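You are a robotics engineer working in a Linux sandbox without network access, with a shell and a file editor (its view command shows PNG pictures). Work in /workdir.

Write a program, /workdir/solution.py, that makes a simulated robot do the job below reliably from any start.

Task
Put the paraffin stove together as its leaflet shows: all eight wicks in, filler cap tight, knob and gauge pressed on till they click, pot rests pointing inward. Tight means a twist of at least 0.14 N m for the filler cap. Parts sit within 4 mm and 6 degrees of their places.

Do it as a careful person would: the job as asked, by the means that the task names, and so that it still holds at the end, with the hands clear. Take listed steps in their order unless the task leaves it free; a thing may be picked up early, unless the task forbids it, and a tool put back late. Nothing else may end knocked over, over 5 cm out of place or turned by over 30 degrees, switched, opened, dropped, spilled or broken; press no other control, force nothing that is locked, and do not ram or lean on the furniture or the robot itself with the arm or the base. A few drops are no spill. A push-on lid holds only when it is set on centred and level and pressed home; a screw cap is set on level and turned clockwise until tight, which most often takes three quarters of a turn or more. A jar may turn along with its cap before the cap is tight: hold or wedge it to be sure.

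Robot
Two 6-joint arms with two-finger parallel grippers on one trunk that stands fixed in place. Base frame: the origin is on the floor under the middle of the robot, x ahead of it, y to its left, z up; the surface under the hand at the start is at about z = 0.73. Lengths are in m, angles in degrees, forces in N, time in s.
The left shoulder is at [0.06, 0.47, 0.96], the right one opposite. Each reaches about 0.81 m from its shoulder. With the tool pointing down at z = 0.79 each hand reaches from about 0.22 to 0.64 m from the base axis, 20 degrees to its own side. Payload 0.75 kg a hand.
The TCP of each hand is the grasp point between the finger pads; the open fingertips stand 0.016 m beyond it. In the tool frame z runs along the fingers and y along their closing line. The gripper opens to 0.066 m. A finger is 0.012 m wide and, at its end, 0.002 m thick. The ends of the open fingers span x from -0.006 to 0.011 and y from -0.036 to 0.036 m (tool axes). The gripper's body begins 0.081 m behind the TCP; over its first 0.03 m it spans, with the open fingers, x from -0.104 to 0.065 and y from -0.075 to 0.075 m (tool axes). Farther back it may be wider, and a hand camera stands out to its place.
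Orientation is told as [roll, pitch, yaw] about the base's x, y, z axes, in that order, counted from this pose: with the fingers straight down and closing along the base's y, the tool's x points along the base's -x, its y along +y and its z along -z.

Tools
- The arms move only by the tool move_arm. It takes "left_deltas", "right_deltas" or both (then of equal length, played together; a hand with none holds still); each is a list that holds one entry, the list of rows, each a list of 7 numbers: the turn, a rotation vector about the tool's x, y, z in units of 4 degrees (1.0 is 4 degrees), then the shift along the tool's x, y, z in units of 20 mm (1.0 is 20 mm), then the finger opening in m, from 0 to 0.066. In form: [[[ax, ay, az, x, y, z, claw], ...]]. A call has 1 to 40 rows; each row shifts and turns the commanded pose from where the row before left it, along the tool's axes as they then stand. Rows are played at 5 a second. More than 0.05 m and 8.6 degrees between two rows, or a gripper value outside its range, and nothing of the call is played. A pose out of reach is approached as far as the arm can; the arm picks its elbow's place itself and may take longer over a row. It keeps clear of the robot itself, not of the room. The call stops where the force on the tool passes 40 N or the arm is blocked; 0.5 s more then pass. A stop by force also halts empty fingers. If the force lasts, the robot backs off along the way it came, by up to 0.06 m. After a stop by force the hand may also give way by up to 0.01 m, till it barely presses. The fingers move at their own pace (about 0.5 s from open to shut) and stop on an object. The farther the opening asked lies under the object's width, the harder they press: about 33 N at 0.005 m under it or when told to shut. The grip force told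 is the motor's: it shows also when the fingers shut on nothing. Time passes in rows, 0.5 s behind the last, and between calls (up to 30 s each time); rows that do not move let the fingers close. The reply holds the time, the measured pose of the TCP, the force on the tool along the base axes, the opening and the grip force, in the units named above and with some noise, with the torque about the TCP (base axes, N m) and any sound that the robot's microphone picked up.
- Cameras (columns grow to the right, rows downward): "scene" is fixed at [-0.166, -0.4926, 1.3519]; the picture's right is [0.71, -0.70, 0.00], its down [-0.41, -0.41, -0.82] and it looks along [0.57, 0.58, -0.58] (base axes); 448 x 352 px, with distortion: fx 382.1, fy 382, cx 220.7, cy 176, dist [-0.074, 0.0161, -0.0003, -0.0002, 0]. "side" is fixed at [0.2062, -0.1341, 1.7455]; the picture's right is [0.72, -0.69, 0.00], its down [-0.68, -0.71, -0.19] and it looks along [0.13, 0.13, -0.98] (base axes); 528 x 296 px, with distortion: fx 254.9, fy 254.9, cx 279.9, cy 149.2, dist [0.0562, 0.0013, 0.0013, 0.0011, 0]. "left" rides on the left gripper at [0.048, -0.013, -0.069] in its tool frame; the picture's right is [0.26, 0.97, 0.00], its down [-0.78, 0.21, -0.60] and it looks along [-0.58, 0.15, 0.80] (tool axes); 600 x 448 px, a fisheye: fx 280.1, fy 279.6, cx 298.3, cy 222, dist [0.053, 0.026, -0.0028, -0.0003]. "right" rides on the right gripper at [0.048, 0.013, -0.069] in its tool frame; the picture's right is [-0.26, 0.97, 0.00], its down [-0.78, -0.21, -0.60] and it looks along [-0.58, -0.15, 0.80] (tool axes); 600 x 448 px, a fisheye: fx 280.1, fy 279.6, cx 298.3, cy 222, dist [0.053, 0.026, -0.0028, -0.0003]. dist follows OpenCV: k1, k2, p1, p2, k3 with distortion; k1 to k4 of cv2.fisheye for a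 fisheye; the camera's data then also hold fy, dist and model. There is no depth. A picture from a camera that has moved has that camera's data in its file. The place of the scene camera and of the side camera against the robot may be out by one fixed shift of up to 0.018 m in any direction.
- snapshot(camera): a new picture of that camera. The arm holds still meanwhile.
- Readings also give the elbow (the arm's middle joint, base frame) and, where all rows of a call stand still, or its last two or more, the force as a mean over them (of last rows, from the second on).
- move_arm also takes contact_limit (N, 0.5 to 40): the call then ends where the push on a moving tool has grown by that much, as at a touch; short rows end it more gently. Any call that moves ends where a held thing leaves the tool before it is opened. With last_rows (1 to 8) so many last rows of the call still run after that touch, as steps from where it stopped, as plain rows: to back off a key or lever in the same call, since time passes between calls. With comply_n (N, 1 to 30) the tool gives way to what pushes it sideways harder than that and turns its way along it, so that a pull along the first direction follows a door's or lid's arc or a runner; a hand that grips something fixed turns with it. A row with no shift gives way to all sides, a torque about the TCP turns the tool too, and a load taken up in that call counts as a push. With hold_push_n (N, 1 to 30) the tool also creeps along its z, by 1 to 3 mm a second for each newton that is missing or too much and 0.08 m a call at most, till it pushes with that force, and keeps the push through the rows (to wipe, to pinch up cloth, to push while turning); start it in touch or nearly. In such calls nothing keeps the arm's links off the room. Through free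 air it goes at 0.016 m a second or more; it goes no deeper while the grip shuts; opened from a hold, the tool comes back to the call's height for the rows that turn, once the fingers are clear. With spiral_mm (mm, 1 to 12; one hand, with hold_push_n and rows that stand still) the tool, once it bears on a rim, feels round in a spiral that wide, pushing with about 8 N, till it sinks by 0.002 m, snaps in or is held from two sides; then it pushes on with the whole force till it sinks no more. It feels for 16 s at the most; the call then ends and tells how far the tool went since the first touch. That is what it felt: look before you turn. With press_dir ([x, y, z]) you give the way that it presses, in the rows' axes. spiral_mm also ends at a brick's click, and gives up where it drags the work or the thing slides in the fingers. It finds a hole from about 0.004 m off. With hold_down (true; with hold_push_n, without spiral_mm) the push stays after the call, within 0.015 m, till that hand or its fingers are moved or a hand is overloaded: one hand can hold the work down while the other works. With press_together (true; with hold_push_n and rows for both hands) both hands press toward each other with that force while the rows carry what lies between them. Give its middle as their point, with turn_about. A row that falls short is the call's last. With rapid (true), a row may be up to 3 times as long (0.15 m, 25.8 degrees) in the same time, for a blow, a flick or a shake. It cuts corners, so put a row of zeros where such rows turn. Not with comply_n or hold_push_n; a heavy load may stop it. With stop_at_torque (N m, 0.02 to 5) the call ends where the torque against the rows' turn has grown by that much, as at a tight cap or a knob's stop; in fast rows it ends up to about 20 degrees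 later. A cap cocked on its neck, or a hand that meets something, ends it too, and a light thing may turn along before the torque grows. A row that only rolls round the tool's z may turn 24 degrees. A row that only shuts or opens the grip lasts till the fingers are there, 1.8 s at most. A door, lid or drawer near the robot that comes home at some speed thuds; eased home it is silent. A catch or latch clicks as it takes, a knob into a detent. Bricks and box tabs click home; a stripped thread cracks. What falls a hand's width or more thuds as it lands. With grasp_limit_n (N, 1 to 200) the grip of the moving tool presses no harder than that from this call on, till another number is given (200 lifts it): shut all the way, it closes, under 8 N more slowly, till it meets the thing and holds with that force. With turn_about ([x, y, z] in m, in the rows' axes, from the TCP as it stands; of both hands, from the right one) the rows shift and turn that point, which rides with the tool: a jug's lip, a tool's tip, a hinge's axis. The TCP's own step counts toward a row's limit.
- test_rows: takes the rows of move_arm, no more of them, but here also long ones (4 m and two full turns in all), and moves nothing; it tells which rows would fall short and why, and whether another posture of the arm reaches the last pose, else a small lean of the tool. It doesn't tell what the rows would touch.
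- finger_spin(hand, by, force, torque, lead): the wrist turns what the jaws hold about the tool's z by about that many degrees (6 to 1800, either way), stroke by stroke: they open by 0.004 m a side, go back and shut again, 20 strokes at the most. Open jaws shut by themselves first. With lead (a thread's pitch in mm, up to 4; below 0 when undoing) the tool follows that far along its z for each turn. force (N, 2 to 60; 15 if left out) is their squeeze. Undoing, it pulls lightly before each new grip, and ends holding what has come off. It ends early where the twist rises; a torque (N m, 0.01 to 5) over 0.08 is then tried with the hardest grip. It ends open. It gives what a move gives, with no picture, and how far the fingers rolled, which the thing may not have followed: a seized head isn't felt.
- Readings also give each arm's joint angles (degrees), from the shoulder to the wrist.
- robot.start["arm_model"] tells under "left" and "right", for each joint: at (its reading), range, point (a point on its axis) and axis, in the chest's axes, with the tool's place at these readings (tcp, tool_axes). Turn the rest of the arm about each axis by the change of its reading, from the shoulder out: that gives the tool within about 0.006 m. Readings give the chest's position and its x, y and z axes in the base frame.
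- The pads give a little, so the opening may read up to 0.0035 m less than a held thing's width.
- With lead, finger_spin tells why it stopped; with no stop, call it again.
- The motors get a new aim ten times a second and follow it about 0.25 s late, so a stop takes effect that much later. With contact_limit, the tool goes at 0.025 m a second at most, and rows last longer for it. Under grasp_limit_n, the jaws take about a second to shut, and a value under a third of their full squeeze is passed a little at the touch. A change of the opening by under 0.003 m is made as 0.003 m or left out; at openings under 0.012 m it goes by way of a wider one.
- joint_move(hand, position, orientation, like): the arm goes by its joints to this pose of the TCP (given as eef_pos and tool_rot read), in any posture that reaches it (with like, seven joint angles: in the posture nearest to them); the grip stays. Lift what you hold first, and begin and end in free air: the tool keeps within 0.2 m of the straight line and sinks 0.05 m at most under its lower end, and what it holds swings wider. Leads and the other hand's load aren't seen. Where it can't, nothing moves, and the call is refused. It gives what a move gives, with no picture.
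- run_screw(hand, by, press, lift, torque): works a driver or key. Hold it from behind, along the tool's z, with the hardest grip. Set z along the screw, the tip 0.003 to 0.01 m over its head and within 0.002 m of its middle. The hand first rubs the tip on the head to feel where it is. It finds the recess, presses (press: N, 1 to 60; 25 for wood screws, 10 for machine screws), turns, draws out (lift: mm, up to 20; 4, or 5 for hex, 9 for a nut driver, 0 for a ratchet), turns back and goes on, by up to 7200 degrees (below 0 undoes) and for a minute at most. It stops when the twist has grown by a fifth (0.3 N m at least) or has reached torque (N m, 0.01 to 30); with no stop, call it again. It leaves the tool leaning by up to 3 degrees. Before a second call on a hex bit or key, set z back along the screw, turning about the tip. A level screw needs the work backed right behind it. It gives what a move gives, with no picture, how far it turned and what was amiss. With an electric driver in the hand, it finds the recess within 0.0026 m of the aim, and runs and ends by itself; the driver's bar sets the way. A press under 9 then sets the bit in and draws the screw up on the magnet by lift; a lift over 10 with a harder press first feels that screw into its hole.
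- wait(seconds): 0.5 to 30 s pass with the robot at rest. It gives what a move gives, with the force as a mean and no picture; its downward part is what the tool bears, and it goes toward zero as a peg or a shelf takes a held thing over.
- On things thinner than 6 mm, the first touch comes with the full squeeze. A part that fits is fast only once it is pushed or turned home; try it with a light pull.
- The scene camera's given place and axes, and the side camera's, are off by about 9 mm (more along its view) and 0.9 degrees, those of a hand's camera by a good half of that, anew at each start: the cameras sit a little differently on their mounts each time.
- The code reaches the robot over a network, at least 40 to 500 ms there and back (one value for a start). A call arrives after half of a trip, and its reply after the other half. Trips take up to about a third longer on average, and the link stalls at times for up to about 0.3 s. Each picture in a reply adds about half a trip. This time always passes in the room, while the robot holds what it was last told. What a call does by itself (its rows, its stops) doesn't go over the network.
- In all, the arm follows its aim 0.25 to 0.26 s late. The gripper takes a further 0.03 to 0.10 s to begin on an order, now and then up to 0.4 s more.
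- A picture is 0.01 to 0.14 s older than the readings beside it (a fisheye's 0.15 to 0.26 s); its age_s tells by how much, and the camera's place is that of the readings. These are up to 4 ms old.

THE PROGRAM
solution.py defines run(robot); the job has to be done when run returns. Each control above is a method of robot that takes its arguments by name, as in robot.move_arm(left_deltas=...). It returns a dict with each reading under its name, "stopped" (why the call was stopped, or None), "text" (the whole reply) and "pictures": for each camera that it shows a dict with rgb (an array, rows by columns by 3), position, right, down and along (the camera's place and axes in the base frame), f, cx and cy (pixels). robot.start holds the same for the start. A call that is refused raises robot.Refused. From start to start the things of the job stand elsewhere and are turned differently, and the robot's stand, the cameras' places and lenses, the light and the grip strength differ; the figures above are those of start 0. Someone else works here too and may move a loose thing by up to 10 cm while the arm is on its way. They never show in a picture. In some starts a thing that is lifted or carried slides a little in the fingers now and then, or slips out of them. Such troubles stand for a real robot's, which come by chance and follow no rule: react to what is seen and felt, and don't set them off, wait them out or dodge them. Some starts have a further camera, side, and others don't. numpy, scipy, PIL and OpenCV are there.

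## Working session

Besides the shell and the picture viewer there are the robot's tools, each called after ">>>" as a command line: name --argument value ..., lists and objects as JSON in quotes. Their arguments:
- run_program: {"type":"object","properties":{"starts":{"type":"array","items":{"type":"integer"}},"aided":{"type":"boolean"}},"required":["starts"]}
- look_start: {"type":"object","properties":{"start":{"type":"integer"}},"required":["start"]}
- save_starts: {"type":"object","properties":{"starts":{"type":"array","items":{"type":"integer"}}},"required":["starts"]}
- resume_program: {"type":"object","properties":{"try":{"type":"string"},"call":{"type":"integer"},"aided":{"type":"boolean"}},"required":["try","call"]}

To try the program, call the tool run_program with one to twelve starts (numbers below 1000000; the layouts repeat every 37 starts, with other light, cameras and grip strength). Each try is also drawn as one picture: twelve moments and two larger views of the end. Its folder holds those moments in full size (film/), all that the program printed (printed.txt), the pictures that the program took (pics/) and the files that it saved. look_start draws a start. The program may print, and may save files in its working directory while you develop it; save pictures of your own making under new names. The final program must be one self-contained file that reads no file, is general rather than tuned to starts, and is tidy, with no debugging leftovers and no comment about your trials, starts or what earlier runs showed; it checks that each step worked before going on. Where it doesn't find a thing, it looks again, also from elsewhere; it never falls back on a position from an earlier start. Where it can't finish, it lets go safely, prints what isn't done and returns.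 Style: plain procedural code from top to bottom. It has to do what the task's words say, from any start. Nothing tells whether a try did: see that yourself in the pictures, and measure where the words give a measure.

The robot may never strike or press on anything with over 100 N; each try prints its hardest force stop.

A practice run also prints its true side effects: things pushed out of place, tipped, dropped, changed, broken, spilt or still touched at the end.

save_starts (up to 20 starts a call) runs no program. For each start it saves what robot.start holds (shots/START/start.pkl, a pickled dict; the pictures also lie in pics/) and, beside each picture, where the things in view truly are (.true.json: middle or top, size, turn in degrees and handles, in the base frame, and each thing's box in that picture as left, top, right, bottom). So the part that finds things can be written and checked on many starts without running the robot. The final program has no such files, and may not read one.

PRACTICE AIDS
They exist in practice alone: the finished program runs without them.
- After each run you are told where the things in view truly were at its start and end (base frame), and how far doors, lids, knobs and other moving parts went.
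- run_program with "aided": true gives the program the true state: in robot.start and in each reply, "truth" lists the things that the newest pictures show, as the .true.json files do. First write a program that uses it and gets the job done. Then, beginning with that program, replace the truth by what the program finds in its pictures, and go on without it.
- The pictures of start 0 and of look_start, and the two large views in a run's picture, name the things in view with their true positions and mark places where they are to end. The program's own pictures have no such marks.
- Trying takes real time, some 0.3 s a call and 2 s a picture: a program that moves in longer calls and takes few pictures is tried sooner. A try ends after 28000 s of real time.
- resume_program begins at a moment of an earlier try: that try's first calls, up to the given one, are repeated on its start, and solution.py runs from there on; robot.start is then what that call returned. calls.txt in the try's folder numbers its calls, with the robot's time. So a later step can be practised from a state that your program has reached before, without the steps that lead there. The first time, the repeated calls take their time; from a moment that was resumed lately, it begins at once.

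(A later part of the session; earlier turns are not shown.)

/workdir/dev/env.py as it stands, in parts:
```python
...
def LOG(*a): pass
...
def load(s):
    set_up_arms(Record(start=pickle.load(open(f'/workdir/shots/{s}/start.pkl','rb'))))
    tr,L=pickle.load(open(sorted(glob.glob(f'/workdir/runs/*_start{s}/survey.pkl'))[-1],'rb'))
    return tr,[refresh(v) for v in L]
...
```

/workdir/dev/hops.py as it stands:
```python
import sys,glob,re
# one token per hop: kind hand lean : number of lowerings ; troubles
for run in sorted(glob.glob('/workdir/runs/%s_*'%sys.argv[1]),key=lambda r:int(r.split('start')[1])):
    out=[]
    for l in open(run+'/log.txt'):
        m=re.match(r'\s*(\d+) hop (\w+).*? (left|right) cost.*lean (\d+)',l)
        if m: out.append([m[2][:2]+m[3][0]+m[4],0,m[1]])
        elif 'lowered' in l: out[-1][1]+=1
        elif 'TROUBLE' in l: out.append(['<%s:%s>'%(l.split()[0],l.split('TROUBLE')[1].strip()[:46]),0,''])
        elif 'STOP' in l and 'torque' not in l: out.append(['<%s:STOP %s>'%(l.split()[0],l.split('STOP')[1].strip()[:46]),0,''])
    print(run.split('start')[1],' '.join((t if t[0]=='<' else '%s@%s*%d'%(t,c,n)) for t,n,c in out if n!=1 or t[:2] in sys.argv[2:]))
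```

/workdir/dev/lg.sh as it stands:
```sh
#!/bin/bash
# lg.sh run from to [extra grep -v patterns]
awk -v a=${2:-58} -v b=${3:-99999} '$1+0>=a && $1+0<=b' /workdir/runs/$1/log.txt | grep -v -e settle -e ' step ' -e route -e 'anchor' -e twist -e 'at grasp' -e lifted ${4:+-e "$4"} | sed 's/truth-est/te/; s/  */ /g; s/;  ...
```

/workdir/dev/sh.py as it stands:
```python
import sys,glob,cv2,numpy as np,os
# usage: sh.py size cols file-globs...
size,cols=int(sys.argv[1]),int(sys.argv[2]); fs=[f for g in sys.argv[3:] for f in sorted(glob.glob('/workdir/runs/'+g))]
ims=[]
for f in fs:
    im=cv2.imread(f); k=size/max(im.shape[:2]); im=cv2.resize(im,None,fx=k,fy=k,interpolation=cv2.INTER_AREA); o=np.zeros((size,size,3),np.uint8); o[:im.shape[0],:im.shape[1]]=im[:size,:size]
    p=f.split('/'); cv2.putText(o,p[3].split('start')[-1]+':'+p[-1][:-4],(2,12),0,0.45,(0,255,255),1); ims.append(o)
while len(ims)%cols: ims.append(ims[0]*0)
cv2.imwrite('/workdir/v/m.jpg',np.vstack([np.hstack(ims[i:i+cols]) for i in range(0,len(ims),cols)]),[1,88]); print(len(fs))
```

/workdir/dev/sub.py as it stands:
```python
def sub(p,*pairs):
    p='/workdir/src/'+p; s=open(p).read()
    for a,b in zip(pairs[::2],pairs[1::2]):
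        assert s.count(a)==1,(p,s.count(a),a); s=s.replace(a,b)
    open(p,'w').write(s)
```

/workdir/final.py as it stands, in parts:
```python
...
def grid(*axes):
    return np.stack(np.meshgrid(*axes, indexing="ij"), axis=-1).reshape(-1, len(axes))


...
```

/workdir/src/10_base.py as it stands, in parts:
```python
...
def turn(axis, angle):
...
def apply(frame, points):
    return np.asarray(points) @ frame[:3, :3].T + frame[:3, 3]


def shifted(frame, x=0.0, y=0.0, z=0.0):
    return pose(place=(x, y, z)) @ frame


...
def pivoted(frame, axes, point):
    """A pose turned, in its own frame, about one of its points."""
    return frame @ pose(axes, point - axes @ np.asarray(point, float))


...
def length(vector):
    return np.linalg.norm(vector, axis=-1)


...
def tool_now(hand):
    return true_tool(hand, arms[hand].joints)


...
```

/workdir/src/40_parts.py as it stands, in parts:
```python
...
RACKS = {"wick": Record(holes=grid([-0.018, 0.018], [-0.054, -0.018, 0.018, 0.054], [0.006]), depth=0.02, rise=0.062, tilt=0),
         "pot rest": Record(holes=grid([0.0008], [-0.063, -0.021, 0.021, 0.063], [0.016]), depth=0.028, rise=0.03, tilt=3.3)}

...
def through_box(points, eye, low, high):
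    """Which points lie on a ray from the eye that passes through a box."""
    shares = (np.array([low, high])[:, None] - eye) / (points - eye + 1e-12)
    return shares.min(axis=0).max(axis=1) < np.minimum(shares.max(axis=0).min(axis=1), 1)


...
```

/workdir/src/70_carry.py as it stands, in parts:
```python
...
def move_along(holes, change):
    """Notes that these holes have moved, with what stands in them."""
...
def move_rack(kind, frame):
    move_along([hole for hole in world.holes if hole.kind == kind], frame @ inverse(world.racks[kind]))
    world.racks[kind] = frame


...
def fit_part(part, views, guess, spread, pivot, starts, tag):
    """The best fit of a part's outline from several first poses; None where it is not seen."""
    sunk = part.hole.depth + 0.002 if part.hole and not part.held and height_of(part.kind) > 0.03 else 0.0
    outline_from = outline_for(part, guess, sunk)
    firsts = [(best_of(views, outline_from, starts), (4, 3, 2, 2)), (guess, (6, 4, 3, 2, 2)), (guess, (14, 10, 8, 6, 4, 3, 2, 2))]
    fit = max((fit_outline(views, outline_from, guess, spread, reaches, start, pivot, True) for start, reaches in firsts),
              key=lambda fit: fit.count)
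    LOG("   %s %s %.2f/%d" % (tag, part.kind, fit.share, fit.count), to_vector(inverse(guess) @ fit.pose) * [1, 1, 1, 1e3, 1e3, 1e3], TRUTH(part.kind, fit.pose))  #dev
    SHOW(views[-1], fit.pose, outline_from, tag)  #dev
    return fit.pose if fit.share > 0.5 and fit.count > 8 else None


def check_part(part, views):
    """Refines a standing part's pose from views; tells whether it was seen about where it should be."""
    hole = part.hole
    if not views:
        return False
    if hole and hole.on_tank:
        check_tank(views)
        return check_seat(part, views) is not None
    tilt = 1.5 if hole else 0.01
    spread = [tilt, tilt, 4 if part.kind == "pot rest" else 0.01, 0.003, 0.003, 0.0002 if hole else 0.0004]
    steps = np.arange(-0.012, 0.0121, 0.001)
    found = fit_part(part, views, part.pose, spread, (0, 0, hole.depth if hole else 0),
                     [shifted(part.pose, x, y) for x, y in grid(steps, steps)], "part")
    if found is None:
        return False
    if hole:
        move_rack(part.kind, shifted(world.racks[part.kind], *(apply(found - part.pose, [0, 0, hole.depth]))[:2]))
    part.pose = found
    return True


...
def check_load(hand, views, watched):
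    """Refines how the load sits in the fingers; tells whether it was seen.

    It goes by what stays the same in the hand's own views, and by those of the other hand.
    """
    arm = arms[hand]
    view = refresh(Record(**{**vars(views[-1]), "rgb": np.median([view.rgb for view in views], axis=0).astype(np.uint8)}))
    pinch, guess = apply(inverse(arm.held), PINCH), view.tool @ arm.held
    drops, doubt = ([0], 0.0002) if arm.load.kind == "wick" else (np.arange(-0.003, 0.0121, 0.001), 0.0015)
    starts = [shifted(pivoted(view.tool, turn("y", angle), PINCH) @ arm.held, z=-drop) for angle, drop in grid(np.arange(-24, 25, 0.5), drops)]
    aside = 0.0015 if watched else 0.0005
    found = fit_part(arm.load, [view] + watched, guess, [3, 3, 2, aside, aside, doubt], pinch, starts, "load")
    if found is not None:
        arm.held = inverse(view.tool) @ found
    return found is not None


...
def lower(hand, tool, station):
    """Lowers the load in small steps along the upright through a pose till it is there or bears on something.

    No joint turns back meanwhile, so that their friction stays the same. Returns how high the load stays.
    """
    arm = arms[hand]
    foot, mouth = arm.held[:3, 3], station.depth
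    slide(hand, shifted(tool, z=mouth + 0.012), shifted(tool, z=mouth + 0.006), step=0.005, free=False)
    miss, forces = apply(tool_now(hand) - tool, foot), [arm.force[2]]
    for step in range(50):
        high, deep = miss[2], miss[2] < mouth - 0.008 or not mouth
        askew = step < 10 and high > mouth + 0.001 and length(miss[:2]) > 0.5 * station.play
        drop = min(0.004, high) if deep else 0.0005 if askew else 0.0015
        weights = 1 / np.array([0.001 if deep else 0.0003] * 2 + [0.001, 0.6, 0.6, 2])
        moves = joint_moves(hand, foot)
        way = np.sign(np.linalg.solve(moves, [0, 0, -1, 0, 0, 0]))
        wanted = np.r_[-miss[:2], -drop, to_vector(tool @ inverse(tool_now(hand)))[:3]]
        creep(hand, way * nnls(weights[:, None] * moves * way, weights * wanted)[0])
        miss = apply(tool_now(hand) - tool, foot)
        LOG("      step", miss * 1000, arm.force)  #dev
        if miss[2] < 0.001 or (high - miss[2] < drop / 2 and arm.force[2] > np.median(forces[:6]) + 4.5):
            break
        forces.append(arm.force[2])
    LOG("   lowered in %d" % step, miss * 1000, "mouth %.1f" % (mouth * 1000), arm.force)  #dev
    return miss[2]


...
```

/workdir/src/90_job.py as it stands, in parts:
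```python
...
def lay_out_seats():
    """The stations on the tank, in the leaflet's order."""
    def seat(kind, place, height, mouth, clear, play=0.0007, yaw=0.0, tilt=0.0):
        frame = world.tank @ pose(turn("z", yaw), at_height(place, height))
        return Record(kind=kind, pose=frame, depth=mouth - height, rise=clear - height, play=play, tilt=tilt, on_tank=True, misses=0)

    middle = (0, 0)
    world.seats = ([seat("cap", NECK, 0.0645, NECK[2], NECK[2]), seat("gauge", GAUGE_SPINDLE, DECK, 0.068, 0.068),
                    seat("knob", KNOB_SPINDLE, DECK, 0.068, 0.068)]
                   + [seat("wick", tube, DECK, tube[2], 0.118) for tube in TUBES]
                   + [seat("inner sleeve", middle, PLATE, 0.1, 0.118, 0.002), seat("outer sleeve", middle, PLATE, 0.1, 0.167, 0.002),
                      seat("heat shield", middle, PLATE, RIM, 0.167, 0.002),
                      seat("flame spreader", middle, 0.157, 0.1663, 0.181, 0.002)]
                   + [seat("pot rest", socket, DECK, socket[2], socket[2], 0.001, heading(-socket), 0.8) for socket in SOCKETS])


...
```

View /workdir/v/m.jpg

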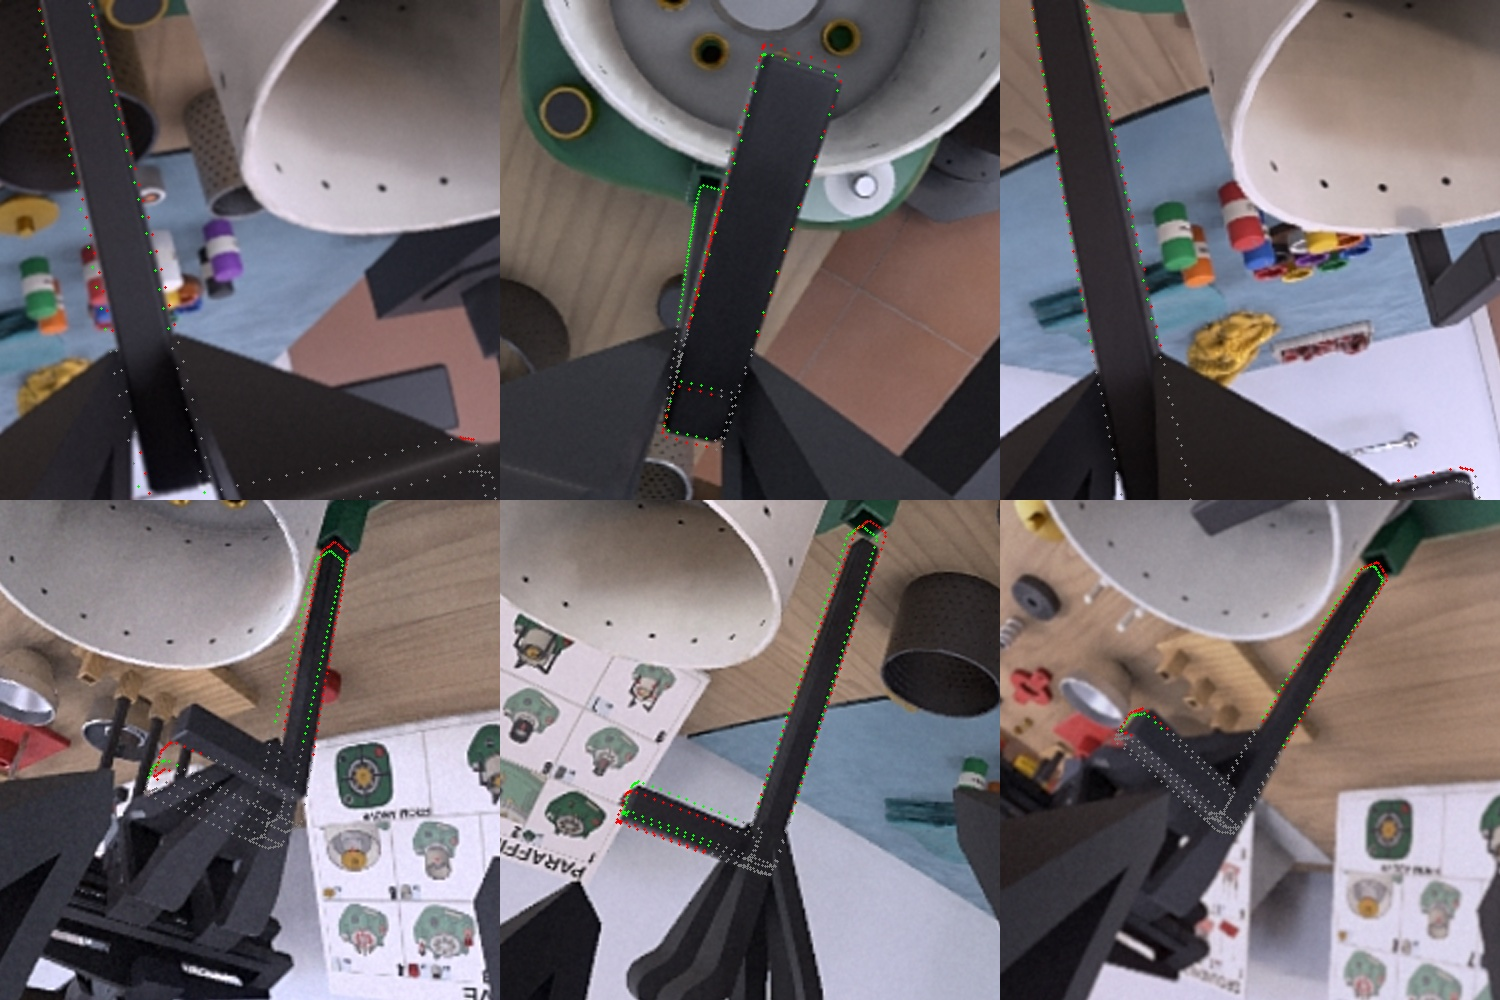

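```bash
cd /workdir; python3 - <<'EOF'
import sys; sys.path.insert(0,'dev')
from sub import sub
sub('40_parts.py','''    """Which points lie on a ray from the eye that passes through a box."""
    shares = (np.array([low, high])[:, None] - eye) / (points - eye + 1e-12)
    return shares.min(axis=0).max(axis=1) < np.minimum(shares.max(axis=0).min(axis=1), 1)
''','''    """Which points lie on a ray from the eye that passes through a box, before or behind them."""
    shares = (np.array([low, high])[:, None] - eye) / (points - eye + 1e-12)
    return np.maximum(shares.min(axis=0).max(axis=1), 0) < shares.max(axis=0).min(axis=1)
''','depth=0.028, rise=0.03, tilt=3.3','depth=0.028, rise=0.04, tilt=3.3')
sub('90_job.py','seat("pot rest", socket, DECK, socket[2], socket[2], 0.001','seat("pot rest", socket, DECK, socket[2], socket[2] + 0.015, 0.001')
sub('70_carry.py','''              key=lambda fit: fit.count)
    LOG("   %s %s''','''              key=lambda fit: fit.count - 200 * length(apply(fit.pose - guess, pivot)))
    LOG("   %s %s''','''    return fit.pose if fit.share > 0.5 and fit.count > 8 else None''',
'''    return fit.pose if fit.share > (0.42 if part.kind == "pot rest" else 0.5) and fit.count > 8 else None''',
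'''        move_rack(part.kind, shifted(world.racks[part.kind], *(apply(found - part.pose, [0, 0, hole.depth]))[:2]))
''','''        taken = [other.hole for other in world.parts if other.kind == part.kind and other.hole and not other.hole.on_tank]
        move_along(taken, shifted(np.eye(4), *apply(found - part.pose, [0, 0, hole.depth])[:2]))
''','''    drops, doubt = ([0], 0.0002) if arm.load.kind == "wick" else (np.arange(-0.003, 0.0121, 0.001), 0.0015)
    starts = [shifted(pivoted(view.tool, turn("y", angle), PINCH) @ arm.held, z=-drop) for angle, drop in grid(np.arange(-24, 25, 0.5), drops)]
    aside = 0.0015 if watched else 0.0005
    found = fit_part(arm.load, [view] + watched, guess, [3, 3, 2, aside, aside, doubt], pinch, starts, "load")
''','''    drops, spread = np.arange(-0.003, 0.0121, 0.001), [3, 3, 2, 0.0005, 0.0005, 0.0015]
    if arm.load.kind == "wick":
        drops, spread[5] = [0], 0.0002
    if watched:
        closing = np.abs(arm.held[1, :3]) > 0.7
        drops, spread = np.arange(-0.004, 0.021, 0.001), np.r_[np.where(closing, 3, 0.03), np.where(closing, 0.00005, 0.0015)]
    starts = [shifted(pivoted(view.tool, turn("y", angle), PINCH) @ arm.held, z=-drop) for angle, drop in grid(np.arange(-24, 25, 0.5), drops)]
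    found = fit_part(arm.load, [view] + watched, guess, spread, pinch, starts, "load")
''','''    miss, forces = apply(tool_now(hand) - tool, foot), [arm.force[2]]
''','''    miss, forces, firm = apply(tool_now(hand) - tool, foot), [arm.force[2]], 7 if arm.load.kind == "pot rest" else 4.5
''','np.median(forces[:6]) + 4.5','np.median(forces[:6]) + firm')
EOF
python3 dev/reload.py 042
```

```text
13 151 top  True [-0.  -1.1 -0.   0.5 -0.2  0.8] err [-1.  -0.7 -3.5] 1 0.9
13 217 top  True [ 0.   0.2 -0.   0.6  0.1  2.7] err [-0.2 -0.3 -3.3] 0 0.1
13 268 side True [-0.7  0.  -0.   0.   0.6 -4.2] err [ 1.9 -1.1  3.1] 1 0.4
13 281 side True [0.3 0.  0.  0.  0.4 0.3] err [-1.5 -1.5  6.4] 1 0.7
13 375 side True [-1.2 -0.   0.   0.  -0.7 -7.1] err [ 2.2 -1.2  7.2] 1 0.8
13 388 side True [ 0.7  0.  -0.   0.   0.3  0.1] err [-1.1 -0.6  0. ] 1 1.2
13 485 top  True [ 0.   0.2 -0.  -1.   0.1  0.9] err [ 0.4  1.6 -2.1] 1 0.3
13 550 top  True [-0.   0.6  0.  -3.1 -0.1 -0.1] err [1.7 0.2 0.1] 1 0.5
13 618 top  True [ 0.  -1.2  0.   0.9  0.1 -1.5] err [-1.  -0.6 -0.3] 1 1.0
13 684 side True [ 0.2  0.   0.  -0.   0.9 -0.7] err  2 0.5
2 176 side True [ 2.4 -0.   0.   0.  -2.6 -7.4] err [ -0.4   0.3 -10.7] 3 2.8
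2 229 top  True [-0.  -1.2 -0.   2.   0.  -1.3] err [ 0.8  0.4 -1.1] 1 0.8
2 294 top  True [ 0.  -0.3 -0.   1.3  0.1  1.8] err [-1.1  1.  -1.9] 0 0.2
2 346 top  True [-0.1 -0.6 -0.   0.6 -0.3  0.6] err [ 0.8 -0.3 -1. ] 1 0.7
2 393 side True [ 1.1  0.   0.   0.   2.  -1. ] err  1 1.0
25 238 top  True [-0.1 -0.3  0.   0.6 -0.3  0.3] err [-0.2 -1.2 -0.4] 1 0.5
25 285 top  True [-0.  -0.2  0.  -0.2 -0.1  0.7] err [0.  0.8 0.2] 0 0.2
25 376 side True [-0.3  0.   0.  -0.1  0.2  0.3] err [0.2 0.3 0.4] 0 0.3
25 419 side True [ -2.1   0.    0.   -0.1  -4.6 -19.2] err [-0.6 -2.  16.6] 1 1.9
25 443 side True [ -0.7   0.    0.   -0.1  -1.8 -13.1] err [-0.1 -1.7 18.4] 0 0.7
26 208 top  True [ 0.  -0.1  0.  -0.8  0.1  1.6] err [-0.1  0.1 -0.6] 0 0.1
26 275 top  True [ 0.  -0.4 -0.   0.3  0.1 -0.4] err [0.4 0.4 0.1] 0 0.3
26 343 top  True [ 0.  -0.3  0.   0.6  0.2  1.5] err [ 0.3 -0.  -0.4] 1 0.6
26 395 top  True [-0.   0.6  0.  -2.1 -0.1 -1.9] err [1.  0.2 2.6] 0 0.6
26 448 side True [ 0.3 -0.   0.   0.1  0.9 -1.1] err [-0.6 -1.1  0.4] 1 0.9
26 461 side True [ 0.6  0.  -0.   0.   1.5 -0. ] err [-1.1 -0.3 -0.1] 0 0.7
26 539 top  True [ 0.  -0.4 -0.   1.8  0.   1.1] err [ 0.8 -0.1 -1. ] 1 0.4
26 588 top  True [ 0.  -0.1 -0.   0.8  0.2  0.7] err [-0.3  1.2  0.1] 0 0.3
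26 642 side True [ 0.4  0.   0.  -0.1  0.2 -0.2] err  1 0.4
27 193 top  True [-0.1 -0.9 -0.   1.8 -0.3 -0. ] err [ 0.4 -0.2 -0.6] 1 0.8
27 254 top  True [-0.   0.2  0.   0.5 -0.1  0.5] err [ 0.4  0.2 -0.8] 0 0.1
27 304 side True [ 0.4 -0.  -0.   0.1  0.8 -1. ] err [-0.7  0.   1.3] 0 0.5
27 361 top  True [-0.  -0.1 -0.  -0.5 -0.2  0.5] err [ 0.7  1.4 -0.7] 1 0.7
27 416 top  True [-0.1 -0.6 -0.   1.2 -0.3  0.2] err  2 0.5
29 182 top  True [-0.1 -0.3 -0.   1.2 -0.3 -5.2] err [-1.8 -3.1 -0.8] 0 0.3
29 247 top  True [-0.  -0.2 -0.  -0.1 -0.1  0.5] err [ 2.2 -2.1 -1.4] 1 0.2
29 300 side True [ 0.4  0.   0.  -0.   3.2  0.3] err [ 1.4  0.  -1.3] 1 1.1
29 348 top  True [ 0.  -0.6 -0.   0.8  0.1 -2.1] err [-0.6  1.6  0.3] 1 0.7
29 402 side True [ 1.3  0.   0.  -0.2  2.8 -2. ] err [-0.8 -0.3 -3.2] 1 1.5
29 436 side True [-1.1 -0.   0.   0.1 -1.5  0.7] err [-1.   0.7 -1.1] 1 1.3
29 577 side True [-2.1 -0.  -0.   0.  -4.3  0.8] err [-1.   2.  -0.8] 3 2.1
30 174 top  True [-0.   0.1 -0.   0.9 -0.1 -0.3] err [-0.2 -0.   0.4] 0 0.2
30 244 top  True [ 0.   0.7  0.  -1.7  0.1 -2.3] err [1.  0.9 1.9] 1 0.7
30 301 top  True [ 0.   0.  -0.  -0.7  0.1 -2.9] err [0.3 0.6 0.8] 1 0.4
30 350 top  True [0.  0.4 0.  0.9 0.1 1.5] err [-0.1 -0.2 -1.2] 0 0.5
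30 495 side True [-0.  -0.   0.   0.1 -0.2 -2.7] err [ 0.2 -0.5  2.7] 0 0.1
30 546 side True [ 1.4  0.   0.  -0.   1.8  1.6] err  1 1.4
30 602 top  True [ 0.1 -0.1 -0.  -0.9  0.3 -2.4] err  1 0.2
33 193 top  True [ 0.  -0.5 -0.   1.1  0.1 -0.2] err [-0.3  0.7 -1.5] 1 0.6
33 242 top  True [-0.   1.3  0.  -2.6 -0.   3.7] err [ 0.  -0.1 -2.6] 1 1.3
33 268 top  True [ 0.   0.3 -0.  -0.7  0.   2.3] err [-1.7  4.4 -3.3] 3 0.3
35 215 top  True [-0.  -0.5 -0.   1.2 -0.1  0.5] err [ 0.1  0.6 -0.8] 0 0.5
35 283 top  True [-0.  -0.3  0.   2.  -0.1  0.2] err [-0.3 -0.2 -0.3] 1 0.5
35 333 top  True [-0.1 -0.5  0.   1.6 -0.3 -2.7] err [-0.2 -1.3 -1.3] 1 0.4
35 393 top  True [ 0.  -0.  -0.  -1.1  0.2 -0.7] err  2 0.1
36 161 top  True [-0.  -1.2 -0.   2.6 -0.2  0.1] err [ 0.6 -1.   0.1] 1 1.0
36 219 top  True [-0.  -1.3 -0.   2.5  0.  -3. ] err [0.1 0.1 0.3] 1 1.2
36 284 top  True [ 0.   0.5 -0.   0.3  0.   0.6] err [-0.4  0.2 -1.2] 0 0.4
36 345 top  True [-0.1 -0.8  0.   2.1 -0.4  0.9] err [-1.3 -0.1 -0.4] 1 1.0
36 397 top  True [-0.   0.6  0.  -2.1 -0.2 -0.6] err [-0.   0.5  0.7] 1 0.4
36 451 side True [ 0.5  0.  -0.  -0.1 -0.8  0.1] err [ 0.5  0.8 -0.6] 0 0.4
36 505 top  True [-0.  -0.3  0.   0.5 -0.  -2.2] err [-0.6  0.1 -0.6] 0 0.2
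36 555 side True [ 1.6  0.  -0.  -0.1  2.9  0.5] err  1 1.7
5 206 top  True [-0.   0.1 -0.   0.1 -0.2 -0. ] err [ 0.5 -0.4 -0.4] 0 0.3
5 272 top  True [-0.  -0.5 -0.   1.1 -0.2  0.7] err [0.3 1.3 0.6] 0 0.5
5 327 side True [-0.2 -0.   0.  -0.   0.7  0.4] err [-0.1  1.4 -0.5] 0 0.1
5 376 top  True [-0.  -0.3 -0.   0.7 -0.  -0.7] err [-0.2  0.1 -0.6] 0 0.4
5 442 top  True [ 0.  -0.9  0.   1.2  0.2 -2.4] err  2 0.9
9 229 top  True [-0.  -0.4 -0.   0.9 -0.  -2. ] err [-0.7 -1.   0.1] 1 0.9
9 296 side True [ 0.8  0.   0.  -0.1 -0.3 -1.7] err [-0.2  0.5  0.7] 1 1.1
9 348 side True [-2.6  0.   0.  -0.1 -5.2  0.8] err [-0.4 -1.  -2.4] 2 2.4
9 373 side True [  0.6  -0.    0.    0.1   1.2 -17.6] err [-0.1 -2.5 24.5] 1 0.6
```

```bash
cd /workdir; python3 - <<'EOF'
import sys; sys.path.insert(0,'dev')
from sub import sub
sub('70_carry.py','key=lambda fit: fit.count - 200 *','key=lambda fit: fit.count * fit.share - 200 *')
EOF
python3 dev/reload.py 042 | grep side
```

```text
13 268 side True [-0.7  0.  -0.   0.   0.6 -4.2] err [ 1.9 -1.1  3.1] 1 0.4
13 281 side True [0.3 0.  0.  0.  0.4 0.3] err [-1.5 -1.5  6.4] 1 0.7
13 375 side True [-1.   0.   0.  -0.  -0.4  0. ] err [ 2.2 -1.1  0. ] 1 0.7
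13 388 side True [ 0.7  0.  -0.   0.   0.3  0.1] err [-1.1 -0.6  0. ] 1 1.2
13 684 side True [ 0.2  0.   0.  -0.   0.9 -0.7] err  2 0.5
2 176 side True [ 2.4 -0.   0.   0.  -2.6 -4.6] err [ -0.4   0.3 -13.5] 3 2.9
2 393 side True [ 1.1  0.   0.   0.   2.  -1. ] err  1 1.0
25 376 side True [-0.3  0.   0.  -0.1  0.2  0.3] err [0.2 0.3 0.4] 0 0.3
25 419 side True [-2.   0.   0.  -0.1 -3.9 -2.7] err [-0.5 -2.   0.1] 1 1.8
25 443 side True [ -0.7   0.    0.   -0.1  -1.8 -13.1] err [-0.1 -1.7 18.4] 0 0.7
26 448 side True [ 0.3 -0.   0.   0.1  0.9 -1.1] err [-0.6 -1.1  0.4] 1 0.9
26 461 side True [ 0.6  0.  -0.   0.   1.5 -0. ] err [-1.1 -0.3 -0.1] 0 0.7
26 642 side True [ 0.4  0.   0.  -0.1  0.2 -0.2] err  1 0.4
27 304 side True [ 0.4 -0.  -0.   0.1  0.8 -1. ] err [-0.7  0.   1.3] 0 0.5
29 300 side True [ 0.4  0.   0.  -0.   3.2  0.3] err [ 1.4  0.  -1.3] 1 1.1
29 402 side True [ 1.3  0.   0.  -0.2  2.8 -2. ] err [-0.8 -0.3 -3.2] 1 1.5
29 436 side True [-1.2 -0.   0.   0.1 -1.5  0.7] err [-1.   0.7 -1.1] 1 1.3
29 577 side True [-2.1 -0.  -0.   0.  -4.3  0.8] err [-1.   2.  -0.8] 3 2.1
30 495 side True [-0.  -0.   0.   0.1 -0.2 -2.7] err [ 0.2 -0.5  2.7] 0 0.1
30 546 side True [ 1.4  0.   0.  -0.   1.8  1.6] err  1 1.4
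36 451 side True [ 0.5  0.  -0.  -0.1 -0.8  0.1] err [ 0.5  0.8 -0.6] 0 0.4
36 555 side True [ 1.6  0.  -0.  -0.1  2.9  0.5] err  1 1.7
5 327 side True [-0.2 -0.   0.  -0.   0.7  0.4] err [-0.1  1.4 -0.5] 0 0.1
9 296 side True [ 0.8  0.   0.  -0.1 -0.3 -1.7] err [-0.2  0.5  0.7] 1 1.1
9 348 side True [-2.6  0.   0.  -0.1 -5.2  0.8] err [-0.4 -1.  -2.4] 2 2.4
9 373 side True [ 0.4 -0.   0.   0.2  0.8  0.2] err [-0.1 -2.6  6.7] 1 0.3
```

```bash
cd /workdir; sed -i "s/if n!=1 or t\[:2\]/if n!=1 or t[0]=='<' or t[:2]/" dev/hops.py; dev/lg.sh 042_start13 354 392;  dev/lg.sh 042_start26 425 490; dev/lg.sh 042_start36 139 230; python3 dev/sh.py 500 3 '042_start13/show/0375_tank*' '042_start26/show/0448_tank*' '042_start13/show/0268_tank*'
```

```text
 354 tank 0.72/671 [ 0.149 -0.108 -0.516 -0.673]
 354 part wick 0.86/75 [-0. 2.1 0. -3.4 -0.1 -0.1] te [2.5 1.7 0.1] tilt 0
 354 part wick 0.89/77 [-1.4 2. 0. -0.3 -1.4 -0. ] te [2.1 3. 0. ] tilt 0
 354 part wick 0.91/79 [-1.3 2.3 0. -0.5 -0.2 0. ] te [2. 2.4 0. ] tilt 0
 354 part wick 0.89/77 [-1.2 1. 0. 0.9 -0.6 0.1] te [ 1.1 2. -0.1] tilt 0
 354 part wick 0.95/83 [-1.6 1.5 0. -1.8 -1. 0. ] te [1.5 2.3 0. ] tilt 0
 354 part wick 0.91/79 [-1.5 1.5 -0. -0.5 -0.2 -0. ] te [1.7 2.8 0. ] tilt 0
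 354 part wick 0.92/80 [-2.1 1.2 0. 0.4 -1.3 -0.1] te [0.9 2.8 0.1] tilt 0
 354 part wick 0.97/84 [-1.4 1.3 0. -0.2 0. 0.1] te [ 0.9 2.1 -0.1] tilt 0
 354 part pot rest 0.60/238 [-1. -0.9 1. 1.5 -0.3 -0.8] te [-40. 9.2 0.8] tilt 3
 354 part pot rest 0.62/256 [-0.2 -0.7 1.5 -0.1 0.1 -0.8] te [1.3 3.1 0.8] tilt 3
 354 part pot rest 0.76/343 [-0.071 -0.253 0.263 -0.211 -0.361 -0.851] te [0.8 2.9 1.8] tilt 3
 354 again: cap [0.7 0.7]
 354 again: gauge [-2. 0.]
 354 again: knob [-1. 1.]
 354 again: inner sleeve [-0.5 1.5]
 354 again: outer sleeve [0.7 0.7]
 354 again: flame spreader [ 0. -2.]
 354 hop pot rest right cost 9.5 [0. 0. 0.113] lean 60 from [ 0.522 -0.19 ] to [0.478 0.048] goal [0.478 0.048]
 360 part pot rest 0.76/347 [ 0.294 0.135 -0.114 -0.065 0.42 -0.364] te [0.8 2.8 2.2] tilt 3
 362 part pot rest 0.62/334 [ 0.119 -0.388 0.096 0.955 0.25 -0.207] te [0.9 2.4 2.3] tilt 3
 365 width 0.0090
 367 watch 55 0.22
 375 load pot rest 0.82/92 [-1.2 -0.1 1.9 0.3 -0.8 -0.1] te [-1.9 4.1 1.5] tilt 1
 375 tank 0.38/107 [-0.2 -0.2 -1.1 0.8]
 375 TROUBLE the tank is not where it was
 380 watch 32 0.15
 388 load pot rest 0.76/172 [ 0.4 0.1 -1.2 -0.1 0. -0. ] te [0.5 1.4 1.6] tilt 1
 425 tank 0.80/474 [-0.07 0.154 0.092 -0.093]
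 425 seat pot rest 0.72/319 [-0.081 0.557 -0.077 0.246 0.707 -0.999] te [-6.9 -6. 0.6] tilt 1
 425 hop pot rest right cost 11.2 [0. 0. 0.113] lean 68 from [ 0.658 -0.182] to [0.498 0.118] goal [0.498 0.118]
 432 part pot rest 0.67/307 [-0.248 -0.153 -0.47 -0.657 0.089 -0.534] te [-9.6 -6.2 0.8] tilt 3
 434 part pot rest 0.63/337 [ 0.161 0.017 -0.016 0.054 0.191 -0.235] te [-9.7 -6.3 1.1] tilt 3
 438 width 0.0092
 440 watch 60 0.25
 448 load pot rest 0.90/94 [ 0.2 -0.2 3.4 0.5 0.5 -0.8] te [-6.8 -3.2 1.2] tilt 1
 448 tank 0.42/112 [-1.5 -2.1 -1. 0.7]
 448 TROUBLE the tank is not where it was
 453 watch 36 0.27
 461 load pot rest 0.73/153 [ 0.2 0.5 -1.8 -1. 0.6 -0.1] te [-8.3 -5.9 1.2] tilt 0
 479 lowered in 16 [-0.128 0.323 -0.316] mouth 28.0 [-4.9 -4.5 1. ]
 488 part pot rest 0.67/308 [-0.376 -0.188 -0.769 -0.095 -0.572 -0.619] te [-9.9 -6. 0.9] tilt 3
 139 tank 0.85/143 [ 0.055 -0.042 0.013 -0.226]
 139 seat heat shield 0.92/109 [ 0.5 0.2 -0. -0.6 0.5 -1.2] te [-2.5 0.8 0.9] tilt 0
 139 hop pot rest right cost 9.2 [0.002 0. 0.134] lean 10 from [ 0.5 -0.163] to [0.294 0.025] goal [0.449 0.09 ]
 146 part pot rest 0.76/351 [-0.1 -0. 0.4 1.3 -0.4 -0.2] te [-1.6 -0.2 0.7] tilt 3
 148 part pot rest 0.74/456 [ 0.114 0.081 0.013 -0.115 0.22 -0.084] te [-1.5 -0.1 0.8] tilt 3
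 151 width 0.0095
 153 watch 29 0.18
 161 load pot rest 0.70/198 [-0.3 -0.9 -0.3 2.4 -1.1 -0. ] te [-1.4 -0.2 1.4] tilt 1
 161 tank 0.78/507 [ 0.029 0.123 -0.24 0.236]
 179 lowered in 16 [ 0.9 0.4 35.7] mouth 39.0 [3.2 7.5 5.7]
 210 lowered in 28 [ 0.3 2.1 20.5] mouth 39.0 [2. 2.4 8.5]
 219 load pot rest 0.74/184 [-0.1 -1.4 0.7 2.5 -0. -2.9] te [-1.6 -0.2 1.1] tilt 1
 219 tank 0.79/481 [ 0.012 0.082 -0.036 0.342]
3
```

```bash
cd /workdir; grep -h "lowered.*mouth 44" runs/041_*/log.txt | sed 's/[][]/ /g' | awk '{printf "%d ", $7}' | tr ' ' '\n' | sort -n | uniq -c | tr '\n' ';'; echo; grep -h "lowered.*mouth 12.0" runs/041_*/log.txt | sed 's/[][]/ /g' | awk '{printf "%d ", $7}' | tr ' ' '\n' | sort -n | uniq -c | tr '\n' ';'; echo; grep -h "lowered.*mouth 20.0" runs/041_*/log.txt | sed 's/[][]/ /g' | awk '{printf "%d ", $7}' | tr ' ' '\n' | sort -n | uniq -c | tr '\n' ';'; cat dev/t2.py
```

```text
     72 0;      7 1;      1 3;      2 5;      3 11;      2 12;      2 15;      1 16;      2 19;      2 23;      1 25;      1 27;      1 41;      1 42;      1 43;
     14 0;      9 1;      1 2;      1 8;      2 9;      4 10;      3 11;      2 12;
exec(open('/workdir/dev/env.py').read())
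import os
rng=np.random.default_rng(int(os.environ.get('SEED',0)))
def hop(part,way):
    print(' %s:%s%.0f/%d%s'%(part.kind[:2],way.hand[0],way.cost,np.degrees(np.arccos(-way.hold.tool[2,2])),'' if way.station is way.goal else '>'),end='')
    s=way.station; part.pose=s.pose; part.hole=s if s.depth else None
    if not s.depth: part.pose=shifted(part.pose,*rng.normal(0,0.002,2))
    return True
def pull_tank(shift):
    plan=plan_pull(shift)
    if plan.cost==np.inf: raise Trouble('no hold on tank')
    hand,hold=plan.hand,plan.hold; print(' P%s%d'%(hand[0],np.degrees(np.arccos(-hold.tool[2,2])).round()),end='')
    d=world.tank[:2,:3]@(hold.point*[1,1,0]); yaw=0.5*wrap(heading(shift)-heading(d),180)*min(length(shift)/0.085,1)+rng.normal(0,2)
    move_tank(shifted(world.tank,*shift+rng.normal(0,0.004,2))@pose(turn('z',yaw),hold.point*[1,1,0])@pose(place=-hold.point*[1,1,0]))
def screw_cap(part): plan_screwing(); return True
def survey(): pass
MISHAPS=0; world.robot=Record(Refused=Trouble)
for s in map(int,sys.argv[1:]):
    a,w=pickle.load(open(f'/workdir/dev/worlds/{s}.pkl','rb')); arms.update(a); vars(world).update(w)
    t0=time.time(); print(s,world.tank[:2,3],end='')
    try: assemble()
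    except Trouble as e: print(' !!!',e,end='')
    print(' ->',world.tank[:2,3],'(%.0fs)'%(time.time()-t0),flush=True)
```

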